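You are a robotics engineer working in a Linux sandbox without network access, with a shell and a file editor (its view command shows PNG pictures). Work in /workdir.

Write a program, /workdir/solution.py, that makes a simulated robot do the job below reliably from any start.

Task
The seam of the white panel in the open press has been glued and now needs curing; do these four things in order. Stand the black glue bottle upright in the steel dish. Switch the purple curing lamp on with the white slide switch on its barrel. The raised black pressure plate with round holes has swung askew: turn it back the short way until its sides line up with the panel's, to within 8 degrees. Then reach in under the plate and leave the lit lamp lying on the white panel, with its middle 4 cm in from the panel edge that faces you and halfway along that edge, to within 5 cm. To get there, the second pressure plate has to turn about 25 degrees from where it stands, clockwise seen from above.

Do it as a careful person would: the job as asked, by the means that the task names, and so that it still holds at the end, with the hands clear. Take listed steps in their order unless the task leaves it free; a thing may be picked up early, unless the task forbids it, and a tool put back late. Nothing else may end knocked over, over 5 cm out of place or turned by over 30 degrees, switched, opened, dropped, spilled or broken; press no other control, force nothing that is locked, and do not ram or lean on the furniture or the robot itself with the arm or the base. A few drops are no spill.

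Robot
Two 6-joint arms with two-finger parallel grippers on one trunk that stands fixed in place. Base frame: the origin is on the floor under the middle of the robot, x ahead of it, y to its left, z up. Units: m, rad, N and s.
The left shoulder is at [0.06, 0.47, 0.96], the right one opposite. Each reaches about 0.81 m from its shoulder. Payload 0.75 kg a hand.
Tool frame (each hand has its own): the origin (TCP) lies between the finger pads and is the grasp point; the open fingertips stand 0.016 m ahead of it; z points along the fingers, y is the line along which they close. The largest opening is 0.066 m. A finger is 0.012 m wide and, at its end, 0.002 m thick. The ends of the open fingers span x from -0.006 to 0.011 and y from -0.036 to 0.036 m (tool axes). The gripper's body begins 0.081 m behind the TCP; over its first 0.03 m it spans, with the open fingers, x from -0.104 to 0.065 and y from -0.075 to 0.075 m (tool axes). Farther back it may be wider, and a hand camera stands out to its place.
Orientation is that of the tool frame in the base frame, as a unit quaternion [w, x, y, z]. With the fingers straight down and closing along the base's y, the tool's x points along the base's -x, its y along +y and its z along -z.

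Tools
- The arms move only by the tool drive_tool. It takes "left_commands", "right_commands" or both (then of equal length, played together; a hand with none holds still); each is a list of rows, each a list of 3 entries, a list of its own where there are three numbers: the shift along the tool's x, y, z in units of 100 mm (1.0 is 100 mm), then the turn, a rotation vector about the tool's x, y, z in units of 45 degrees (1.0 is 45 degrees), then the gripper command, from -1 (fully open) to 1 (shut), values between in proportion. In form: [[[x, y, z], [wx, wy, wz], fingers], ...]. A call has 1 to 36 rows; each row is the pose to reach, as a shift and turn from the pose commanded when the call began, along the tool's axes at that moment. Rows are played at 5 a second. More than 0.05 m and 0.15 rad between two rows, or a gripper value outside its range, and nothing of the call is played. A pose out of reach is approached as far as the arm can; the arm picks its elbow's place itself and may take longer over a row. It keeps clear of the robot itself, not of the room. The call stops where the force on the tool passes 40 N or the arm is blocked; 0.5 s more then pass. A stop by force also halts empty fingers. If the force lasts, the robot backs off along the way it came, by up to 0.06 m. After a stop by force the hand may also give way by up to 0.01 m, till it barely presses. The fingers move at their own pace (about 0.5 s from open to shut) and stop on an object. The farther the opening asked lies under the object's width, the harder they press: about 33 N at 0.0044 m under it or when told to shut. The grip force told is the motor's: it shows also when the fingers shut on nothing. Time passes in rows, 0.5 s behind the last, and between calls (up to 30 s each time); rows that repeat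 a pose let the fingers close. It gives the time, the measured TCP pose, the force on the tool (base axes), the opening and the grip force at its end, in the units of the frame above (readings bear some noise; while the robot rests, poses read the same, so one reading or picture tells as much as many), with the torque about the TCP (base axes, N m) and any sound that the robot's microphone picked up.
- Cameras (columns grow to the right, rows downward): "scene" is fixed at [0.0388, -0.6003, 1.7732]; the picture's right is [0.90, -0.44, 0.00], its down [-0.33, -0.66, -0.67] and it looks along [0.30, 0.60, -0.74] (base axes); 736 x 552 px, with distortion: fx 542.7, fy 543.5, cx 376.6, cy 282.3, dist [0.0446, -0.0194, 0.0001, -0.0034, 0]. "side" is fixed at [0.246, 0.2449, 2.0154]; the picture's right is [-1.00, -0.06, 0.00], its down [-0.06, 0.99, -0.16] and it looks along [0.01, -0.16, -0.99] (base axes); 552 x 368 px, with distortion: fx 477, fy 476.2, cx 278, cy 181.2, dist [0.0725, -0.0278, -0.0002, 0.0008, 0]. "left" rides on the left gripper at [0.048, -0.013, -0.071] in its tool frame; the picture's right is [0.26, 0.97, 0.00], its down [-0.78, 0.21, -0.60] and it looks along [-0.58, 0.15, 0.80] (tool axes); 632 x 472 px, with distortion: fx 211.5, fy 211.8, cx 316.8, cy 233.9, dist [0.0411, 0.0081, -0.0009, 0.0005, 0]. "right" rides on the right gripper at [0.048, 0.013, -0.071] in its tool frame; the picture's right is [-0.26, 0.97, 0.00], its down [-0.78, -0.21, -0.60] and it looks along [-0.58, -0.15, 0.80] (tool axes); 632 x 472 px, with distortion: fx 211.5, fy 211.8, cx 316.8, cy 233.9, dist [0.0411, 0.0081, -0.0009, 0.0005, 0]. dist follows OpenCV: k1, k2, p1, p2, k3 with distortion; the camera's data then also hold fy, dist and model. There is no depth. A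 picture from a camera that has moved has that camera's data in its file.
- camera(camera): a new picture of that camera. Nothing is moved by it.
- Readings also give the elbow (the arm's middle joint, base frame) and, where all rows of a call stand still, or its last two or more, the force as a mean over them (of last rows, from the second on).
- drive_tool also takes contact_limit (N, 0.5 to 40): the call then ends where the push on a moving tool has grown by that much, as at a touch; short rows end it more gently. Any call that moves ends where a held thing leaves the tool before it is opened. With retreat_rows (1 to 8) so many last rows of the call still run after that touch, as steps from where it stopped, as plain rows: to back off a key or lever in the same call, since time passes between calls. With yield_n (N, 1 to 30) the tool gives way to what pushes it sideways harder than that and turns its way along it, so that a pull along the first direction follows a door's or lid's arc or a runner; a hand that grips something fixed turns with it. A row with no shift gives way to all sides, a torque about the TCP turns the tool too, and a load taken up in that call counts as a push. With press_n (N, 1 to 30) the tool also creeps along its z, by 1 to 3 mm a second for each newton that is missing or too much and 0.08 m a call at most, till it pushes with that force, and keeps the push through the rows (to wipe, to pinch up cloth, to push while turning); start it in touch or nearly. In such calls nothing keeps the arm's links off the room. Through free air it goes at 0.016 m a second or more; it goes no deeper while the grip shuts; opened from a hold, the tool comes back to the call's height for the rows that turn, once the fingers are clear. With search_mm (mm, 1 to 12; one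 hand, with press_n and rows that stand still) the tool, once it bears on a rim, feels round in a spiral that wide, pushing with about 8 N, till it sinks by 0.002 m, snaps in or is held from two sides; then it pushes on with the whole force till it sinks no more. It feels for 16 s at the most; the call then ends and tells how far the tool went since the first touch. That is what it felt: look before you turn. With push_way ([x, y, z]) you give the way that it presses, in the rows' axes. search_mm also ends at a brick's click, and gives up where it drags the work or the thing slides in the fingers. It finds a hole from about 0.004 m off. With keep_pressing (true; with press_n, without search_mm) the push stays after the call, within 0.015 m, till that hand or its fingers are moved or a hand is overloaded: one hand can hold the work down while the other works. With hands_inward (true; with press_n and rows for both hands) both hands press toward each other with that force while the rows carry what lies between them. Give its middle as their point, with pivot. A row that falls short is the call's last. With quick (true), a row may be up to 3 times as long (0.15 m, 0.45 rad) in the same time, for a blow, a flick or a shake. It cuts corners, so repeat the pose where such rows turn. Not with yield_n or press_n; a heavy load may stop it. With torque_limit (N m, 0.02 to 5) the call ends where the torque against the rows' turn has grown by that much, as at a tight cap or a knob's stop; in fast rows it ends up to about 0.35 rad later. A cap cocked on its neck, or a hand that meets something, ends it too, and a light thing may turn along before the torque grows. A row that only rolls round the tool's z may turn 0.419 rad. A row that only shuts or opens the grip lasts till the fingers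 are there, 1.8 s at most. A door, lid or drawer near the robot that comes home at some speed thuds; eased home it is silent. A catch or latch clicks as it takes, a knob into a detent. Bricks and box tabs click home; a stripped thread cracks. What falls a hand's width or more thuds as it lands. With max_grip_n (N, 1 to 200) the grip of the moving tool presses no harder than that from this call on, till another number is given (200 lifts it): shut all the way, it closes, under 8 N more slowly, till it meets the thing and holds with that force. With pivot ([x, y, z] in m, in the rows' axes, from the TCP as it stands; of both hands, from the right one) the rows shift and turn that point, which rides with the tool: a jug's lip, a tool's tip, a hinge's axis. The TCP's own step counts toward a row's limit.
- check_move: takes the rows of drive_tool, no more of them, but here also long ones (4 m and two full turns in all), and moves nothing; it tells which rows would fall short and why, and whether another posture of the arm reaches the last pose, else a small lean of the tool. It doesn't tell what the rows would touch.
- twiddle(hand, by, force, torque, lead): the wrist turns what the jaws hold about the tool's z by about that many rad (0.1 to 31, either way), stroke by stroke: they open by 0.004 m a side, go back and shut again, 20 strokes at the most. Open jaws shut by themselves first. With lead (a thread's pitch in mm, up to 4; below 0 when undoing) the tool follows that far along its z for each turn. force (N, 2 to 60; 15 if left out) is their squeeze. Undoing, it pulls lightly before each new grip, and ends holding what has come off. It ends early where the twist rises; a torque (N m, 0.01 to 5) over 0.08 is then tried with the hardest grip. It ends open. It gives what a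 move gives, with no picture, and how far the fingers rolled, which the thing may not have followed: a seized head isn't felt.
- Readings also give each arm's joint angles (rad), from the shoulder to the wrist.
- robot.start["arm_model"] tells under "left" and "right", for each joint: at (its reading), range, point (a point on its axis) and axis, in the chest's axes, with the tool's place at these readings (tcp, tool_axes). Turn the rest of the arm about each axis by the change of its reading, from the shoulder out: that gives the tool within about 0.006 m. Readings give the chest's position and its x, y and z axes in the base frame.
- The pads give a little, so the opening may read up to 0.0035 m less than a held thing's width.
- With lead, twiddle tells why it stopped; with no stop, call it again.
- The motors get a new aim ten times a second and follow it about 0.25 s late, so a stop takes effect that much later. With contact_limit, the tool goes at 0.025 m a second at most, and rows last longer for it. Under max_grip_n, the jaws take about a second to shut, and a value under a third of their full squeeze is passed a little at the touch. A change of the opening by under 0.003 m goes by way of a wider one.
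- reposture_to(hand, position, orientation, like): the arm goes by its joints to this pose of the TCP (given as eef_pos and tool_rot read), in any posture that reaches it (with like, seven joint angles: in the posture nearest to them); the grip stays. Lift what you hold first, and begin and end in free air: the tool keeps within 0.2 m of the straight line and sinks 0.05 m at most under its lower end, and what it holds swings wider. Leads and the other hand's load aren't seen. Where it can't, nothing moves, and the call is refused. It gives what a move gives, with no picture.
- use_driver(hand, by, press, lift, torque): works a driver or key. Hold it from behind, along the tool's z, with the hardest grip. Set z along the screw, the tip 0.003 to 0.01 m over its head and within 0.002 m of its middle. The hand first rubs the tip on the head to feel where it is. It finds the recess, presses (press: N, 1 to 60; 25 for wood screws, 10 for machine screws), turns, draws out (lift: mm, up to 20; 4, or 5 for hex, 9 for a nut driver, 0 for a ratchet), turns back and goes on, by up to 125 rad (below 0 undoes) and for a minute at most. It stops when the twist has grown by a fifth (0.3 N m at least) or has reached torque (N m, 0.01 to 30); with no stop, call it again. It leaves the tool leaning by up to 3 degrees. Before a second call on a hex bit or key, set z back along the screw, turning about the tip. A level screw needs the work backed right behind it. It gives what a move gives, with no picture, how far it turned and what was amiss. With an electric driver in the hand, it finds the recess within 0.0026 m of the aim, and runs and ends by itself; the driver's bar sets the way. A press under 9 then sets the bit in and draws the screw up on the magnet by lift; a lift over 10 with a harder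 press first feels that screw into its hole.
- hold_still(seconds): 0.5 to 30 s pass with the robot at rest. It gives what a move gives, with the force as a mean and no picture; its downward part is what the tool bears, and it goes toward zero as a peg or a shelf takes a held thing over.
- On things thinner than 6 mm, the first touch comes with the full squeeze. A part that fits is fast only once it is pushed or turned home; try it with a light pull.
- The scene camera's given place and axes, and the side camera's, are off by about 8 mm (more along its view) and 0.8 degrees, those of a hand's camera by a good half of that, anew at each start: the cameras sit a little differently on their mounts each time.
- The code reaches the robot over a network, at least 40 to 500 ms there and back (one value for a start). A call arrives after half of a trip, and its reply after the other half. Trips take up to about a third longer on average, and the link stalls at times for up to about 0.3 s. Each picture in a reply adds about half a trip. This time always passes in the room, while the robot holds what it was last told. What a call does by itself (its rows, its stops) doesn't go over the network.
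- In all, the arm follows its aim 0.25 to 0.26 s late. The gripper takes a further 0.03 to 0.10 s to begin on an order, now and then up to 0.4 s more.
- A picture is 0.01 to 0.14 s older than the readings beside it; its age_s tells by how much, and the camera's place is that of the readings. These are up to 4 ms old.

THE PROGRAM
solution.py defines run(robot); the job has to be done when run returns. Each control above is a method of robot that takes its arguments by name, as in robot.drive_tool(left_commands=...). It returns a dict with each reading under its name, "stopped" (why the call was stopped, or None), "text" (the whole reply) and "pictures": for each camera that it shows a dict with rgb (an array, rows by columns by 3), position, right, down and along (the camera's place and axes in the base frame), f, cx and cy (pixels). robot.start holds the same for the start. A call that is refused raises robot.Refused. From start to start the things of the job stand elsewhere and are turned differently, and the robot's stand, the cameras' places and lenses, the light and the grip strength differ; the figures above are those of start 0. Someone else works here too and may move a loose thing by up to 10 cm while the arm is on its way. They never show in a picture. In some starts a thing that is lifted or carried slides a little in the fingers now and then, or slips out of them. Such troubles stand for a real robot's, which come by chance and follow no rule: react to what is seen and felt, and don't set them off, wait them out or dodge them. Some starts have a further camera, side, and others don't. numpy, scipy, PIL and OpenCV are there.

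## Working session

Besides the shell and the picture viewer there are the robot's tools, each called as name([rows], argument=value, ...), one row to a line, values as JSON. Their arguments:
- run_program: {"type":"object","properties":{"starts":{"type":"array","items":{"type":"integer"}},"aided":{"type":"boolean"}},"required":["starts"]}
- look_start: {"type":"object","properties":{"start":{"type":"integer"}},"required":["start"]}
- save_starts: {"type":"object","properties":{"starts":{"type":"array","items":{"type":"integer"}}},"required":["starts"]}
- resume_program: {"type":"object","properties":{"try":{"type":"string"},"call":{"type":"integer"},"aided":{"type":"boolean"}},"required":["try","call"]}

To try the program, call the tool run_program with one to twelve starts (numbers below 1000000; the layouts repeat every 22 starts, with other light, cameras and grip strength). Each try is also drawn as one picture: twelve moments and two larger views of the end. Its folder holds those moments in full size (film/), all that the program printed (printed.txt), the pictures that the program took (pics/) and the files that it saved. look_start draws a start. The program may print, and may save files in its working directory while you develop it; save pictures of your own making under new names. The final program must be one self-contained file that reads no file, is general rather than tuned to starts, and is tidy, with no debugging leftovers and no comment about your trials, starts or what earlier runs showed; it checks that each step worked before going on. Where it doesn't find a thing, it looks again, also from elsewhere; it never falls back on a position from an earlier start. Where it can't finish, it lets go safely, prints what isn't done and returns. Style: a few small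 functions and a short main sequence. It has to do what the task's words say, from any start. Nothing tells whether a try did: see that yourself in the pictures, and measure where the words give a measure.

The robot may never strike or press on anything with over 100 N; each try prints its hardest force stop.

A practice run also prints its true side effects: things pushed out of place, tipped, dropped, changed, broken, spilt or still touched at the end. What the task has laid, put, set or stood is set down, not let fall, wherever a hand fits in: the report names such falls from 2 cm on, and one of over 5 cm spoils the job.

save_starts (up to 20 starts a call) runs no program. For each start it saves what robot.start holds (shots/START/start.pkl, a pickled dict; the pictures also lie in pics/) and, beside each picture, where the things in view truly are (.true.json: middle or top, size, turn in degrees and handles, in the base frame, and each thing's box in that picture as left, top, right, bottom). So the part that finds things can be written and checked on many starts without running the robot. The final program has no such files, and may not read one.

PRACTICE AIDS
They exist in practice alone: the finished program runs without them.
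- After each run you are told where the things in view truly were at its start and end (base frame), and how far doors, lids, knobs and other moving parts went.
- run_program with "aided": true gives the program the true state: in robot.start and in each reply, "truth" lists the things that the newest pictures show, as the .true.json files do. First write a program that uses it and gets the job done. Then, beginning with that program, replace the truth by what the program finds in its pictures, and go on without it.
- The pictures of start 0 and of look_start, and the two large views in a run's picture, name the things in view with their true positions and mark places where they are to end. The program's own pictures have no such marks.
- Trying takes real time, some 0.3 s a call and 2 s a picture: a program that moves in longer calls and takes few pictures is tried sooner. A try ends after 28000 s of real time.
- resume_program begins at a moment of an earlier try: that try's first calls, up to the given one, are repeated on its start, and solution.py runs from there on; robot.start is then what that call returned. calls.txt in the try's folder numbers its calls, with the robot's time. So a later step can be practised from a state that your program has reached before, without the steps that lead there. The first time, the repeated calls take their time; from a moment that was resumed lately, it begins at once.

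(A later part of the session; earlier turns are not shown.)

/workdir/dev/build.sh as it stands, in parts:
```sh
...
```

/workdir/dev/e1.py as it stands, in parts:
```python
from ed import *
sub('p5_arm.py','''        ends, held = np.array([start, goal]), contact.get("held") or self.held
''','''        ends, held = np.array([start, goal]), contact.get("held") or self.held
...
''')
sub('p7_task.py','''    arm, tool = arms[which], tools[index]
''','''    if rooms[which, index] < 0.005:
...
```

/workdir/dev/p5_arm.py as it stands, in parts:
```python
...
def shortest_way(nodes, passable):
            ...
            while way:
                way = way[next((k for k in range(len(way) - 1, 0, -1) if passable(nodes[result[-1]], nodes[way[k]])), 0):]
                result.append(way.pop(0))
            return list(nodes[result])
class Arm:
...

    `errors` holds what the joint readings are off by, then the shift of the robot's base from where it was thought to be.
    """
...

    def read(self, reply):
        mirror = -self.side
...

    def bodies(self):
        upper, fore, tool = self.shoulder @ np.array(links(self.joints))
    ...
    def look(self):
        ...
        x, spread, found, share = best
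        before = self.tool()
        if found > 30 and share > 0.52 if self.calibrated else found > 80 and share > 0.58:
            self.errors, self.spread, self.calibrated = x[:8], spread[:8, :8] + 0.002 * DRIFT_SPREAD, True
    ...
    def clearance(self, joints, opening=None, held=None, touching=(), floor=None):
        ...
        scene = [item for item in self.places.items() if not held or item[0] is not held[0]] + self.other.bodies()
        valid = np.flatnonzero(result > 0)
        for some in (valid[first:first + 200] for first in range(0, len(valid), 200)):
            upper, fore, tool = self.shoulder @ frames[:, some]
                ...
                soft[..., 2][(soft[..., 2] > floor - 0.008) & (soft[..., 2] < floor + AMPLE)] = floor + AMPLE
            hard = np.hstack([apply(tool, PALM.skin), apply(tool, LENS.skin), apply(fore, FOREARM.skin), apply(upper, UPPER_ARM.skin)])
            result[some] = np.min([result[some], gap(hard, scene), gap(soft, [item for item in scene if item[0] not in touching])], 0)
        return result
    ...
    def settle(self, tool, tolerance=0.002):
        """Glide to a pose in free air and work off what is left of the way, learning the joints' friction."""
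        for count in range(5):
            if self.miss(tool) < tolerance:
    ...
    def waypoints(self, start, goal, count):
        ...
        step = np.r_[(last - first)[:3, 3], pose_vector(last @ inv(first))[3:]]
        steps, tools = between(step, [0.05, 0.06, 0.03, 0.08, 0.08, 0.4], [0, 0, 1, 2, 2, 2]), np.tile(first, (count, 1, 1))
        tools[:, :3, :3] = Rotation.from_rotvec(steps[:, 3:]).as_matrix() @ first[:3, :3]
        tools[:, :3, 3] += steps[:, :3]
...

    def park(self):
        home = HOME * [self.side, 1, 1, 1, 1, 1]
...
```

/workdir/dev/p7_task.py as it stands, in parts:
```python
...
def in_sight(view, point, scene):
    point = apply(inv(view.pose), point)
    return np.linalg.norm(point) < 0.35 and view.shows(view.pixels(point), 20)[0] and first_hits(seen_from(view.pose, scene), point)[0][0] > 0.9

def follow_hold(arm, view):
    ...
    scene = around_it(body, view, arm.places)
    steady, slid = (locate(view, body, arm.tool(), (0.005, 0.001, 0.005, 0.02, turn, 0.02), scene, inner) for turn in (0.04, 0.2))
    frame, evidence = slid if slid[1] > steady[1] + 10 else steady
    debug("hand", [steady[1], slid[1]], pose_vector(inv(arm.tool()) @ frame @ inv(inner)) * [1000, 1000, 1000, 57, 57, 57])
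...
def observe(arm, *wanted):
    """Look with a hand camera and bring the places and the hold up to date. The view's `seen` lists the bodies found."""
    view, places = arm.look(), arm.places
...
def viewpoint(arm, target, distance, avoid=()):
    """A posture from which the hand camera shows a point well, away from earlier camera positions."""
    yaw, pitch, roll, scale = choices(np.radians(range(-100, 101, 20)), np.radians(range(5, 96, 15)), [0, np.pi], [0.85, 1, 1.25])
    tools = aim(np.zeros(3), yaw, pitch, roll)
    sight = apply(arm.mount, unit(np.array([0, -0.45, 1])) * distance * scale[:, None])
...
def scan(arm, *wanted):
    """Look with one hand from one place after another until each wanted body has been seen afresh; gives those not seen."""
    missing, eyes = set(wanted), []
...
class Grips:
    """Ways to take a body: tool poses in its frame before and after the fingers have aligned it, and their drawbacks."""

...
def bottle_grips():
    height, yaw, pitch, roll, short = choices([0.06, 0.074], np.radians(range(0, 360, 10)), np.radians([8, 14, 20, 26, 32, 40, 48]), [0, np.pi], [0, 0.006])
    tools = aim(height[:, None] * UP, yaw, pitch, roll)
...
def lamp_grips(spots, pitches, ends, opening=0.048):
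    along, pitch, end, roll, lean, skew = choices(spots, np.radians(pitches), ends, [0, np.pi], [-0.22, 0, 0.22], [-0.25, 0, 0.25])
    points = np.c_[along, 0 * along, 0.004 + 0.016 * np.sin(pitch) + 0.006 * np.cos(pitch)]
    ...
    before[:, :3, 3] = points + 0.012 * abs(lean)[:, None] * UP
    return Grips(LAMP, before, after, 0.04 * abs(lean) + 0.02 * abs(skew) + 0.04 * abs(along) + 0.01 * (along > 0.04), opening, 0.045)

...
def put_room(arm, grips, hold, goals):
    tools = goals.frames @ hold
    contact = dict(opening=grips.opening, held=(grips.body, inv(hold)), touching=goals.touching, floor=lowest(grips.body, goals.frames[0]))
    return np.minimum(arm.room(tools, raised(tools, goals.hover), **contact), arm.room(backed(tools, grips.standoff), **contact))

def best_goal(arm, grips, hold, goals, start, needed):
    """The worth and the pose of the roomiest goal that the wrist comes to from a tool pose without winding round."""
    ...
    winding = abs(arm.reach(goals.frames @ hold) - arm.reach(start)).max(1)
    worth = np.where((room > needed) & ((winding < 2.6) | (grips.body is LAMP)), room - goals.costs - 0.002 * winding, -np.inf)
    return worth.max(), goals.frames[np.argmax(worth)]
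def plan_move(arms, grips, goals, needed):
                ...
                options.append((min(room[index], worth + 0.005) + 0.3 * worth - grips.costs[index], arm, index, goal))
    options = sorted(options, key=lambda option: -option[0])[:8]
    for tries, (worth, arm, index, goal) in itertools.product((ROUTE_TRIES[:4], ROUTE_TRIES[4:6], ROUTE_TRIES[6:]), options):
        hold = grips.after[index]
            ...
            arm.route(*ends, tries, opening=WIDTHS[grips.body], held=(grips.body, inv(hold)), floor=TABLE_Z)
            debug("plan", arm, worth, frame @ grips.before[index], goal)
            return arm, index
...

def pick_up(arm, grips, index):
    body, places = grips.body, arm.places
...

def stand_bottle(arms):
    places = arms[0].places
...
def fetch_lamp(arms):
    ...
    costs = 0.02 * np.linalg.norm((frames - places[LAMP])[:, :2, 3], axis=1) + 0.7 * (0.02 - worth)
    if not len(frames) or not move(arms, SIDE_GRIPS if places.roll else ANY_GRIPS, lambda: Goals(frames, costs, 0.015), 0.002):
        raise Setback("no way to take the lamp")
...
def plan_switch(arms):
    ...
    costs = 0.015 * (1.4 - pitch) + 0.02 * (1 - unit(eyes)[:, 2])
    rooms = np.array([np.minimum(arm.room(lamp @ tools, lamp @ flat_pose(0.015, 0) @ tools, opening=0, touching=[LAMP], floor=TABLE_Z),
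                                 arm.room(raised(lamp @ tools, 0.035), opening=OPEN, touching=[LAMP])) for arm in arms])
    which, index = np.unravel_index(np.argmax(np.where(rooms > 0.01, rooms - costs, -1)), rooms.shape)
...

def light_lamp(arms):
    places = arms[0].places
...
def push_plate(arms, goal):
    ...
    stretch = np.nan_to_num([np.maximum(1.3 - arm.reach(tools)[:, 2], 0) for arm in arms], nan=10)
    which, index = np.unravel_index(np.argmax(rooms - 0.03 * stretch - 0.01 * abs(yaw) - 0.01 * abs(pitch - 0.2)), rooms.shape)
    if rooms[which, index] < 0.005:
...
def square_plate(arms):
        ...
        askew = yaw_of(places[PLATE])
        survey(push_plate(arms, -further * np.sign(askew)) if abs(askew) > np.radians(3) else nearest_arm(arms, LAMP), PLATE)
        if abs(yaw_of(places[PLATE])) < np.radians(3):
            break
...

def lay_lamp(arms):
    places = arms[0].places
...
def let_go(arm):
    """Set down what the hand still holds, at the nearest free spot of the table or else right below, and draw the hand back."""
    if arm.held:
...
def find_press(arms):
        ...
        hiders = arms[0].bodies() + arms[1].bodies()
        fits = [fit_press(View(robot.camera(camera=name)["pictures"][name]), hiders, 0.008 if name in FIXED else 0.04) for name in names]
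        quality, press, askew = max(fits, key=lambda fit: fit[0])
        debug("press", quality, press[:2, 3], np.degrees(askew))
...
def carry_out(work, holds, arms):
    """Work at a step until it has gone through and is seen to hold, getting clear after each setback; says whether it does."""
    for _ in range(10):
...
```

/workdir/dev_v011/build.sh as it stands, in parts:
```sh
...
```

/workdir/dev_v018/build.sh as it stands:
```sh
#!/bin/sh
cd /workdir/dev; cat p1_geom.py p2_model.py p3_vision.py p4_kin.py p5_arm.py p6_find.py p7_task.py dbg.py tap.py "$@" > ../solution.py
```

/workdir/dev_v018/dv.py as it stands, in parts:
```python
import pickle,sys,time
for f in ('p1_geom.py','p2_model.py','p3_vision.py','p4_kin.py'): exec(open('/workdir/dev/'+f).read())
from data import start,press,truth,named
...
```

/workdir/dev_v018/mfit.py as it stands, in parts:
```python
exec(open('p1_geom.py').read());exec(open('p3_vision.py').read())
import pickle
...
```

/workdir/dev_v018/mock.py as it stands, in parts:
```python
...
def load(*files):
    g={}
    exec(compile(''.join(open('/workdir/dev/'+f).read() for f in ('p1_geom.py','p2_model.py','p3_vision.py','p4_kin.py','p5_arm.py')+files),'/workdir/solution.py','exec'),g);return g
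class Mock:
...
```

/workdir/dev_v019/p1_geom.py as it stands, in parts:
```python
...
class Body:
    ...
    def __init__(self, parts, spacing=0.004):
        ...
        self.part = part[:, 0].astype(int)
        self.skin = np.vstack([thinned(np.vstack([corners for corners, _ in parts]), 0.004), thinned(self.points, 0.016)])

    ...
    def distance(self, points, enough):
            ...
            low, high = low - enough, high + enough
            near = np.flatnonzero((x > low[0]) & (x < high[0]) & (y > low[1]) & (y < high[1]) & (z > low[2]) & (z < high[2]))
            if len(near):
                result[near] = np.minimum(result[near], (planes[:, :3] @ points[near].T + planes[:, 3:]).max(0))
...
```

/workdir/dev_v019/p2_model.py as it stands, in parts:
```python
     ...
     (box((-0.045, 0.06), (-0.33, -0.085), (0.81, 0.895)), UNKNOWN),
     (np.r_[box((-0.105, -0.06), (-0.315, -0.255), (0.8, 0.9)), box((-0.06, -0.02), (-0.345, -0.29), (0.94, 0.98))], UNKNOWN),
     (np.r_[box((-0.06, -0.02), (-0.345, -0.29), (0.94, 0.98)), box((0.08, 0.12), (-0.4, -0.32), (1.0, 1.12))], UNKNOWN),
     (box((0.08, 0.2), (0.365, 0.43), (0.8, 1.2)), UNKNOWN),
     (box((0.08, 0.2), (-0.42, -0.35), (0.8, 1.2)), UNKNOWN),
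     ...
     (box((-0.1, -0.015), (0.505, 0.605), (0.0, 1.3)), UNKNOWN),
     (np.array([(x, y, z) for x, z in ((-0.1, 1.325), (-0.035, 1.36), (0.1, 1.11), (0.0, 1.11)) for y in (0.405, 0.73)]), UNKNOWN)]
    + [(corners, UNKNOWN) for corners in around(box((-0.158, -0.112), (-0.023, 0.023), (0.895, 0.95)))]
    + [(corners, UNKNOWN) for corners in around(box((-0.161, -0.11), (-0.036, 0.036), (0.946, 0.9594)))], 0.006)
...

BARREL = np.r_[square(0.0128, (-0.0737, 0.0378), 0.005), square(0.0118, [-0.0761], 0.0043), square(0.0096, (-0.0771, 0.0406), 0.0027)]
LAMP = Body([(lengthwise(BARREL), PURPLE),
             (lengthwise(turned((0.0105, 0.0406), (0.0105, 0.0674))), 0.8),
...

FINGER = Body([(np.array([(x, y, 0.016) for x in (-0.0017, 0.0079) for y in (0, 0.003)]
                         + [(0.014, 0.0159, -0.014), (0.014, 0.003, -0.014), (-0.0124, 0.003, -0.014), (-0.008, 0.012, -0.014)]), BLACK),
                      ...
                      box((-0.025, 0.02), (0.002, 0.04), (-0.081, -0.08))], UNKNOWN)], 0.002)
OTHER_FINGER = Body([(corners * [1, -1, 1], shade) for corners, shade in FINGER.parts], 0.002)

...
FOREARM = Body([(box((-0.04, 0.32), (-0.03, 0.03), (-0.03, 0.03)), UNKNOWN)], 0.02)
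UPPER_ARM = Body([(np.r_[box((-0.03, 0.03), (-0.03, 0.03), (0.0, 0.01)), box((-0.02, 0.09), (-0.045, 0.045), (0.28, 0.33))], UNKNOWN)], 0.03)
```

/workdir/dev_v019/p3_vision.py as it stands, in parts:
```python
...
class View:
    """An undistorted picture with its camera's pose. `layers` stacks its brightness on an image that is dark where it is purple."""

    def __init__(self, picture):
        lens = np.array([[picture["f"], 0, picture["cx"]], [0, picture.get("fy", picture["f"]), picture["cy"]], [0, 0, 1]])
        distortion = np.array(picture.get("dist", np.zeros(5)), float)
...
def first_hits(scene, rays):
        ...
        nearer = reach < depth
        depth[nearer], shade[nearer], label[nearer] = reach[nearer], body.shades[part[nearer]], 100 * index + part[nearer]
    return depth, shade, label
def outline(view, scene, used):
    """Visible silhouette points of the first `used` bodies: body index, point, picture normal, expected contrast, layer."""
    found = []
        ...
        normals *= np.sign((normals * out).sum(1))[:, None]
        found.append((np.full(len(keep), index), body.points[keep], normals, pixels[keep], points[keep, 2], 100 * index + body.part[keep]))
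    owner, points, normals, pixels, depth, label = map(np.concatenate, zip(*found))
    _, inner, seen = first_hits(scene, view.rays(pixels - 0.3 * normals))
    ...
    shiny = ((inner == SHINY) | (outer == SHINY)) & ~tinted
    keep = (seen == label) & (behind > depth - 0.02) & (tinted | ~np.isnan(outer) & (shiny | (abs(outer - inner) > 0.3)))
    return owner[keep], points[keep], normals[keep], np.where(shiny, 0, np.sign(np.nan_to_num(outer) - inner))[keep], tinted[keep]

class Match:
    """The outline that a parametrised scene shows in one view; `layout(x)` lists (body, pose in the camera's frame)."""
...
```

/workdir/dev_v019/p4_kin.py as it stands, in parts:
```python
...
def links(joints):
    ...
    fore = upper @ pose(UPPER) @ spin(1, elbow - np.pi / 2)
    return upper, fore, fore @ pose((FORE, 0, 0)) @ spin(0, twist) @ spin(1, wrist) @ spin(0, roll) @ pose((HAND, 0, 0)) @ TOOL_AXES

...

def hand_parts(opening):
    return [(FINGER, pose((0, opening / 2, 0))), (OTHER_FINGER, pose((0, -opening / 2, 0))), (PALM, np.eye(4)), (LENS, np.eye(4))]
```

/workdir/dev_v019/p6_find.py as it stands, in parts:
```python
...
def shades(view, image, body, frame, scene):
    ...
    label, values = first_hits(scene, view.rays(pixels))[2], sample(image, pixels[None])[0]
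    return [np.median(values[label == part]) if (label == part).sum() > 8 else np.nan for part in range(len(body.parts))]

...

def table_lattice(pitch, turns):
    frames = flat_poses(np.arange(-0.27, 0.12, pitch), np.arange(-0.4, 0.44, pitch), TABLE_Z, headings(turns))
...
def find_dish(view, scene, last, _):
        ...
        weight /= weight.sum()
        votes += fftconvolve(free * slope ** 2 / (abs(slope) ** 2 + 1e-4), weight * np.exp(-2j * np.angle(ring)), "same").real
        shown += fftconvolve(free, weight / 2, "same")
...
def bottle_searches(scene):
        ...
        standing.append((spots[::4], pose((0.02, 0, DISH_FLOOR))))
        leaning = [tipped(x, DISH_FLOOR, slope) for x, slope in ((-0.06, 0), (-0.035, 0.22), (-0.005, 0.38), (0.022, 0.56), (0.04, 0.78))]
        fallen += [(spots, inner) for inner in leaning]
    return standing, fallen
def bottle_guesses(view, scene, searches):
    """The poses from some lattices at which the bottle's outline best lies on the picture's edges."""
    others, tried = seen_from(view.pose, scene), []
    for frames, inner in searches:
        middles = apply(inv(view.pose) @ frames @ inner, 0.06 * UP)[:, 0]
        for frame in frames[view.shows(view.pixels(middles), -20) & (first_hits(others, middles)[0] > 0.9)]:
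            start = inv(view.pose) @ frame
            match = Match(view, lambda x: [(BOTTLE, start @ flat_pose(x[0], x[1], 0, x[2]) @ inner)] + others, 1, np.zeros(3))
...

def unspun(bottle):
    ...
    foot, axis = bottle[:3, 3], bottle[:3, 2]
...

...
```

```bash
cd /workdir/dev && cat > e2.py <<'E'
from ed import *
def doc(f,head,text):
    ind=' '*(len(head)-len(head.lstrip())+4)
    sub(f,head+'\n',head+'\n'+ind+'"""'+text+'"""\n')
f='p1_geom.py'
sub(f,'''        self.skin = np.vstack([thinned(np.vstack([corners for corners, _ in parts]), 0.004), thinned(self.points, 0.016)])''',
'''        all_corners = np.vstack([corners for corners, _ in parts])
        self.skin = np.vstack([thinned(all_corners, 0.004), thinned(self.points, 0.016)])''')
sub(f,'''np.flatnonzero((x > low[0]) & (x < high[0]) & (y > low[1]) & (y < high[1]) & (z > low[2]) & (z < high[2]))''',
'''np.flatnonzero((x > low[0]) & (x < high[0]) & (y > low[1]) & (y < high[1])
                                  & (z > low[2]) & (z < high[2]))''')
f='p2_model.py'
sub(f,'''(0.8, 0.9)), box((-0.06, -0.02), (-0.345''','''(0.8, 0.9)),
            box((-0.06, -0.02), (-0.345''')
sub(f,'''(0.94, 0.98)), box((0.08, 0.12)''','''(0.94, 0.98)),
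            box((0.08, 0.12)''')
sub(f,'''(0.0, 1.11)) for y in''','''(0.0, 1.11))
                for y in''')
sub(f,'''[-0.0761], 0.0043), square(''','''[-0.0761], 0.0043),
               square(''')
between(f,'FINGER = Body([(np.array','OTHER_FINGER =','''FINGERTIP = np.r_[box((-0.0017, 0.0079), (0, 0.003), [0.016]),
                  [(0.014, 0.0159, -0.014), (0.014, 0.003, -0.014), (-0.0124, 0.003, -0.014), (-0.008, 0.012, -0.014)]]
FINGER_ROOT = np.r_[box((-0.0124, 0.014), (0.001, 0.016), (-0.015, -0.014)),
                    box((-0.022, 0.026), (0.002, 0.036), (-0.05, -0.045)),
                    box((-0.025, 0.02), (0.002, 0.04), (-0.081, -0.08))]
FINGER = Body([(FINGERTIP, BLACK), (FINGER_ROOT, UNKNOWN)], 0.002)
''')
sub(f,'''(0.0, 0.01)), box((-0.02, 0.09)''','''(0.0, 0.01)),
                         box((-0.02, 0.09)''')
f='p3_vision.py'
sub(f,'''"""An undistorted picture with its camera's pose. `layers` stacks its brightness on an image that is dark where it is purple."""''',
'''"""An undistorted picture with its camera's pose.

    `layers` stacks its brightness on an image that is dark where the picture is purple.
    """''')
sub(f,'''        lens = np.array([[picture["f"], 0, picture["cx"]], [0, picture.get("fy", picture["f"]), picture["cy"]], [0, 0, 1]])''',
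'''        fx, fy = picture["f"], picture.get("fy", picture["f"])
        lens = np.array([[fx, 0, picture["cx"]], [0, fy, picture["cy"]], [0, 0, 1]])''')
sub(f,'''        depth[nearer], shade[nearer], label[nearer] = reach[nearer], body.shades[part[nearer]], 100 * index + part[nearer]''',
'''        depth[nearer], shade[nearer] = reach[nearer], body.shades[part[nearer]]
        label[nearer] = 100 * index + part[nearer]''')
sub(f,'''Visible silhouette points of the first `used` bodies: body index, point, picture normal, expected contrast, layer.''',
'''Visible silhouette points of the first `used` bodies: body index, point, picture normal, contrast, layer.''')
sub(f,'''pixels[keep], points[keep, 2], 100 * index''','''pixels[keep], points[keep, 2],
                      100 * index''')
between(f,'    keep = (seen == label)','class Match','''    distinct = tinted | ~np.isnan(outer) & (shiny | (abs(outer - inner) > 0.3))
    contrast = np.where(shiny, 0, np.sign(np.nan_to_num(outer) - inner))
    keep = (seen == label) & (behind > depth - 0.02) & distinct
    return owner[keep], points[keep], normals[keep], contrast[keep], tinted[keep]


''')
f='p4_kin.py'
sub(f,'''    return upper, fore, fore @ pose((FORE, 0, 0)) @ spin(0, twist) @ spin(1, wrist) @ spin(0, roll) @ pose((HAND, 0, 0)) @ TOOL_AXES''',
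'''    hand = fore @ pose((FORE, 0, 0)) @ spin(0, twist) @ spin(1, wrist) @ spin(0, roll)
    return upper, fore, hand @ pose((HAND, 0, 0)) @ TOOL_AXES''')
sub(f,'''-opening / 2, 0))), (PALM''','''-opening / 2, 0))),
            (PALM''')
doc(f,'def hand_parts(opening):',"The bodies of a hand with their poses in the tool's frame, the two fingers first.")
f='p5_arm.py'
sub(f,'''                way = way[next((k for k in range(len(way) - 1, 0, -1) if passable(nodes[result[-1]], nodes[way[k]])), 0):]
''','''                shortcuts = (k for k in range(len(way) - 1, 0, -1) if passable(nodes[result[-1]], nodes[way[k]]))
                way = way[next(shortcuts, 0):]
''')
sub(f,"then the shift of the robot's base from where it was thought to be.","then how far the robot's base is from its assumed place.")
sub(f,'''apply(tool, LENS.skin), apply(fore''','''apply(tool, LENS.skin),
                              apply(fore''')
sub(f,'''gap(soft, [item for item in scene if item[0] not in touching])], 0)''','''gap(soft, untouched)], 0)''')
sub(f,'''        valid = np.flatnonzero(result > 0)
''','''        untouched, valid = [item for item in scene if item[0] not in touching], np.flatnonzero(result > 0)
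''')
sub(f,'''        steps, tools = between(step, [0.05, 0.06, 0.03, 0.08, 0.08, 0.4], [0, 0, 1, 2, 2, 2]), np.tile(first, (count, 1, 1))
''','''        steps = between(step, [0.05, 0.06, 0.03, 0.08, 0.08, 0.4], [0, 0, 1, 2, 2, 2])
        tools = np.tile(first, (count, 1, 1))
''')
doc(f,'    def read(self, reply):',"Take over a reply's readings: the six joints that move, in the left arm's sense, the opening and the load.")
doc(f,'    def bodies(self):',"The arm's bodies and the held thing with their poses, the two fingers first.")
doc(f,'    def park(self):',"Draw the arm back from the press.")
f='p6_find.py'
sub(f,'''    return [np.median(values[label == part]) if (label == part).sum() > 8 else np.nan for part in range(len(body.parts))]''',
'''    by_part = [values[label == part] for part in range(len(body.parts))]
    return [np.median(some) if len(some) > 8 else np.nan for some in by_part]''')
sub(f,'''        votes += fftconvolve(free * slope ** 2 / (abs(slope) ** 2 + 1e-4), weight * np.exp(-2j * np.angle(ring)), "same").real''',
'''        edges = free * slope ** 2 / (abs(slope) ** 2 + 1e-4)
        votes += fftconvolve(edges, weight * np.exp(-2j * np.angle(ring)), "same").real''')
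sub(f,'''        leaning = [tipped(x, DISH_FLOOR, slope) for x, slope in ((-0.06, 0), (-0.035, 0.22), (-0.005, 0.38), (0.022, 0.56), (0.04, 0.78))]
        fallen += [(spots, inner) for inner in leaning]''','''        leaning = (-0.06, 0), (-0.035, 0.22), (-0.005, 0.38), (0.022, 0.56), (0.04, 0.78)
        fallen += [(spots, tipped(x, DISH_FLOOR, slope)) for x, slope in leaning]''')
between(f,'            start = inv(view.pose) @ frame\n            match','    return [frame for _, frame in sorted(tried','''            start = inv(view.pose) @ frame
            match = Match(view, lambda x: [(BOTTLE, start @ nudge(x) @ inner)] + others, 1, np.zeros(3))
            step, score = rough_fit(match, np.diag([0.018, 0.018, 0.12]) ** 2, 4)
            tried.append((score / (min(len(match.pixels), 200) + 30), frame @ nudge(step) @ inner))
''')
sub(f,'''    others, tried = seen_from(view.pose, scene), []
''','''    def nudge(x):
        return flat_pose(x[0], x[1], 0, x[2])

    others, tried = seen_from(view.pose, scene), []
''')
sub(f,'''    return pose(foot) if axis[2] > 0.97 else flat_pose(*foot, np.arctan2(axis[1], axis[0])) @ spin(1, np.arccos(axis[2]))''',
'''    if axis[2] > 0.97:
        return pose(foot)
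    return flat_pose(*foot, np.arctan2(axis[1], axis[0])) @ spin(1, np.arccos(axis[2]))''')
sub(f,"by where white shows on the purple barrel; NaN if the view does not tell.","by where white shows on the purple barrel; NaN if it is hidden.")
sub(f,'''(LAMP, lamp)] + scene) for slide in''','''(LAMP, lamp)] + scene)
            for slide in''')
sub(f,'''    across_panel = np.arange(-0.14, 0.14, 0.012)
    for frames in (table_lattice(0.012, 30), flat_poses(across_panel, across_panel, PANEL_Z, headings(30))) if widely else []:''',
'''    across = np.arange(-0.14, 0.14, 0.012)
    for frames in (table_lattice(0.012, 30), flat_poses(across, across, PANEL_Z, headings(30))) if widely else []:''')
doc(f,'def table_lattice(pitch, turns):',"Poses all over the free part of the table.")
f='p7_task.py'
sub(f,'''    point = apply(inv(view.pose), point)
    return np.linalg.norm(point) < 0.35 and view.shows(view.pixels(point), 20)[0] and first_hits(seen_from(view.pose, scene), point)[0][0] > 0.9''',
'''    """Whether a point is near the camera, in its picture and not hidden."""
    point = apply(inv(view.pose), point)
    return (np.linalg.norm(point) < 0.35 and view.shows(view.pixels(point), 20)[0]
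            and first_hits(seen_from(view.pose, scene), point)[0][0] > 0.9)''')
sub(f,'''scene, inner) for turn in''','''scene, inner)
                    for turn in''')
sub(f,"Look with a hand camera and bring the places and the hold up to date. The view's `seen` lists the bodies found.","Look with a hand camera and bring the places and the hold up to date; the view's `seen` lists what was found.")
sub(f,'''np.radians(range(5, 96, 15)), [0, np.pi]''','''np.radians(range(5, 96, 15)),
                                      [0, np.pi]''')
sub(f,"Look with one hand from one place after another until each wanted body has been seen afresh; gives those not seen.","Look with one hand from place after place until each wanted body has been seen afresh; gives those not seen.")
sub(f,"Ways to take a body: tool poses in its frame before and after the fingers have aligned it, and their drawbacks.","Ways to take a body: tool poses in its frame before and after the fingers align it, and their drawbacks.")
sub(f,'''    height, yaw, pitch, roll, short = choices([0.06, 0.074], np.radians(range(0, 360, 10)), np.radians([8, 14, 20, 26, 32, 40, 48]), [0, np.pi], [0, 0.006])''',
'''    """Grips round the bottle's body, from all sides."""
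    height, yaw, pitch, roll, short = choices([0.06, 0.074], headings(36), np.radians([8, 14, 20, 26, 32, 40, 48]),
                                              [0, np.pi], [0, 0.006])''')
sub(f,'''    along, pitch, end, roll, lean, skew = choices(spots, np.radians(pitches), ends, [0, np.pi], [-0.22, 0, 0.22], [-0.25, 0, 0.25])''',
'''    """Grips across the lamp at some spots along it, the fingers dipping toward either of its ends."""
    along, pitch, end, roll, lean, skew = choices(spots, np.radians(pitches), ends, [0, np.pi],
                                                  [-0.22, 0, 0.22], [-0.25, 0, 0.25])''')
sub(f,'''    return Grips(LAMP, before, after, 0.04 * abs(lean) + 0.02 * abs(skew) + 0.04 * abs(along) + 0.01 * (along > 0.04), opening, 0.045)''',
'''    costs = 0.04 * abs(lean) + 0.02 * abs(skew) + 0.04 * abs(along) + 0.01 * (along > 0.04)
    return Grips(LAMP, before, after, costs, opening, 0.045)''')
between(f,'    tools = goals.frames @ hold\n','def best_goal','''    """The room that each goal leaves for coming down and for drawing back."""
    tools, floor = goals.frames @ hold, lowest(grips.body, goals.frames[0])
    contact = dict(opening=grips.opening, held=(grips.body, inv(hold)), touching=goals.touching, floor=floor)
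    return np.minimum(arm.room(tools, raised(tools, goals.hover), **contact),
                      arm.room(backed(tools, grips.standoff), **contact))


''')
sub(f,'''    worth = np.where((room > needed) & ((winding < 2.6) | (grips.body is LAMP)), room - goals.costs - 0.002 * winding, -np.inf)''',
'''    usable = (room > needed) & ((winding < 2.6) | (grips.body is LAMP))
    worth = np.where(usable, room - goals.costs - 0.002 * winding, -np.inf)''')
sub(f,'''    options = sorted(options, key=lambda option: -option[0])[:8]
    for tries, (worth, arm, index, goal) in itertools.product((ROUTE_TRIES[:4], ROUTE_TRIES[4:6], ROUTE_TRIES[6:]), options):''',
'''    options.sort(key=lambda option: -option[0])
    roomy_first = ROUTE_TRIES[:4], ROUTE_TRIES[4:6], ROUTE_TRIES[6:]
    for tries, (_, arm, index, goal) in itertools.product(roomy_first, options[:8]):''')
sub(f,'debug("plan", arm, worth, frame @','debug("plan", arm, _, frame @')
doc(f,'def pick_up(arm, grips, index):',"Take a body with one of the grips, make sure that it is held, and lift it off its support.")
doc(f,'def stand_bottle(arms):',"Stand the bottle in the dish, and look at it there.")
doc(f,'def light_lamp(arms):',"Slide the lamp's switch on, first bringing the lamp within reach if need be, and look at the switch.")
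doc(f,'def lay_lamp(arms):',"Lay the lit lamp on the panel, by way of the open table if need be, and look at it there.")
sub(f,'''    if not len(frames) or not move(arms, SIDE_GRIPS if places.roll else ANY_GRIPS, lambda''','''    grips = SIDE_GRIPS if places.roll else ANY_GRIPS
    if not len(frames) or not move(arms, grips, lambda''')
sub(f,'''    rooms = np.array([np.minimum(arm.room(lamp @ tools, lamp @ flat_pose(0.015, 0) @ tools, opening=0, touching=[LAMP], floor=TABLE_Z),
                                 arm.room(raised(lamp @ tools, 0.035), opening=OPEN, touching=[LAMP])) for arm in arms])''',
'''    first, last = lamp @ tools, lamp @ flat_pose(0.015, 0) @ tools
    rooms = np.array([np.minimum(arm.room(first, last, opening=0, touching=[LAMP], floor=TABLE_Z),
                                 arm.room(raised(first, 0.035), opening=OPEN, touching=[LAMP])) for arm in arms])''')
sub(f,'''    which, index = np.unravel_index(np.argmax(rooms - 0.03 * stretch - 0.01 * abs(yaw) - 0.01 * abs(pitch - 0.2)), rooms.shape)''',
'''    costs = 0.03 * stretch + 0.01 * abs(yaw) + 0.01 * abs(pitch - 0.2)
    which, index = np.unravel_index(np.argmax(rooms - costs), rooms.shape)''')
sub(f,'''        survey(push_plate(arms, -further * np.sign(askew)) if abs(askew) > np.radians(3) else nearest_arm(arms, LAMP), PLATE)
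''','''        arm = push_plate(arms, -further * np.sign(askew)) if abs(askew) > np.radians(3) else nearest_arm(arms, LAMP)
        survey(arm, PLATE)
''')
sub(f,"Set down what the hand still holds, at the nearest free spot of the table or else right below, and draw the hand back.","Set down what the hand still holds, at the nearest free spot of the table or else right below, and draw back.")
sub(f,'''        fits = [fit_press(View(robot.camera(camera=name)["pictures"][name]), hiders, 0.008 if name in FIXED else 0.04) for name in names]
''','''        views = {name: View(robot.camera(camera=name)["pictures"][name]) for name in names}
        fits = [fit_press(view, hiders, 0.008 if name in FIXED else 0.04) for name, view in views.items()]
''')
sub(f,"Work at a step until it has gone through and is seen to hold, getting clear after each setback; says whether it does.","Work at a step until it is seen to hold, getting clear after each setback; says whether it does.")
E
python e2.py && awk 'length>120 && !/^ *debug\(/ {print FILENAME":"FNR": "$0}' p?_*.py
cat > final.py <<'E'
import ast,glob,re
s=''.join(open(f).read() for f in sorted(glob.glob('/workdir/dev/p?_*.py')))
s=re.sub(r'^ *debug\(.*\n','',s,flags=re.M)
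for a,b in (('        before = self.tool()\n        if found','        if found'),('for count in range(5):','for _ in range(5):')):
    assert s.count(a)==1,a
    s=s.replace(a,b)
s=s.rstrip()+'\n'
t=ast.parse(s)
for fn in [n for n in ast.walk(t) if isinstance(n,ast.FunctionDef)]:
    st={n.id for n in ast.walk(fn) if isinstance(n,ast.Name) and isinstance(n.ctx,ast.Store)}|{a.arg for a in fn.args.args}
    ld={n.id for n in ast.walk(fn) if isinstance(n,ast.Name) and isinstance(n.ctx,ast.Load)}
    if st-ld-{'_','self'}: print('unused in',fn.name,st-ld-{'_','self'})
ld={n.id for n in ast.walk(t) if isinstance(n,ast.Name) and isinstance(n.ctx,ast.Load)}|{n.attr for n in ast.walk(t) if isinstance(n,ast.Attribute) and isinstance(n.ctx,ast.Load)}
df={n.name for n in ast.walk(t) if isinstance(n,(ast.FunctionDef,ast.ClassDef))}|{n.id for b in t.body if isinstance(b,ast.Assign) for n in ast.walk(b) if isinstance(n,ast.Name) and isinstance(n.ctx,ast.Store)}|{a.asname or a.name for n in t.body if isinstance(n,(ast.Import,ast.ImportFrom)) for a in n.names}|{n.attr for n in ast.walk(t) if isinstance(n,ast.Attribute) and isinstance(n.ctx,ast.Store)}
print('never used',df-ld)
open('/workdir/solution.py','w').write(s);print(len(s.split('\n')),'lines, longest',max(map(len,s.split('\n'))))
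E
python final.py; grep -n "debug\|truth\|open(" ../solution.py
```

```text
never used {'run'}
1568 lines, longest 120
```

```bash
cd /workdir/dev && export OMP_NUM_THREADS=1 OPENBLAS_NUM_THREADS=1 && (python sim3.py 0 9 > s1.txt & python sim3.py 11 20 > s2.txt; wait); cat s1.txt s2.txt; ./build.sh; tail -3 ../solution.py
```

```text
0 16s rows 794 | | l37 | r20 | l30 | (02) r21 (02) r16     t32 z0.91, t6 z1.04
9 18s rows 634 | | l37 | l-1000 r17 r30 | r30 | r16 (02)     t2 z0.82, t8 z1.02
11 16s rows 836 | | (02) l23 | l-1000 r13 r27 | r30 | (02) r9     t1 z0.82, t9 z1.04
20 21s rows 748 | | (02) l11 (02) | r30 | r30 | r14 r16     t4 z0.82, t11 z1.02
    finally:
        pickle.dump((robot.start, LOG), open("log.pkl", "wb"))
        open("say.txt", "w").write("\n".join(e[1] for e in LOG if e[0] == "say"))
```

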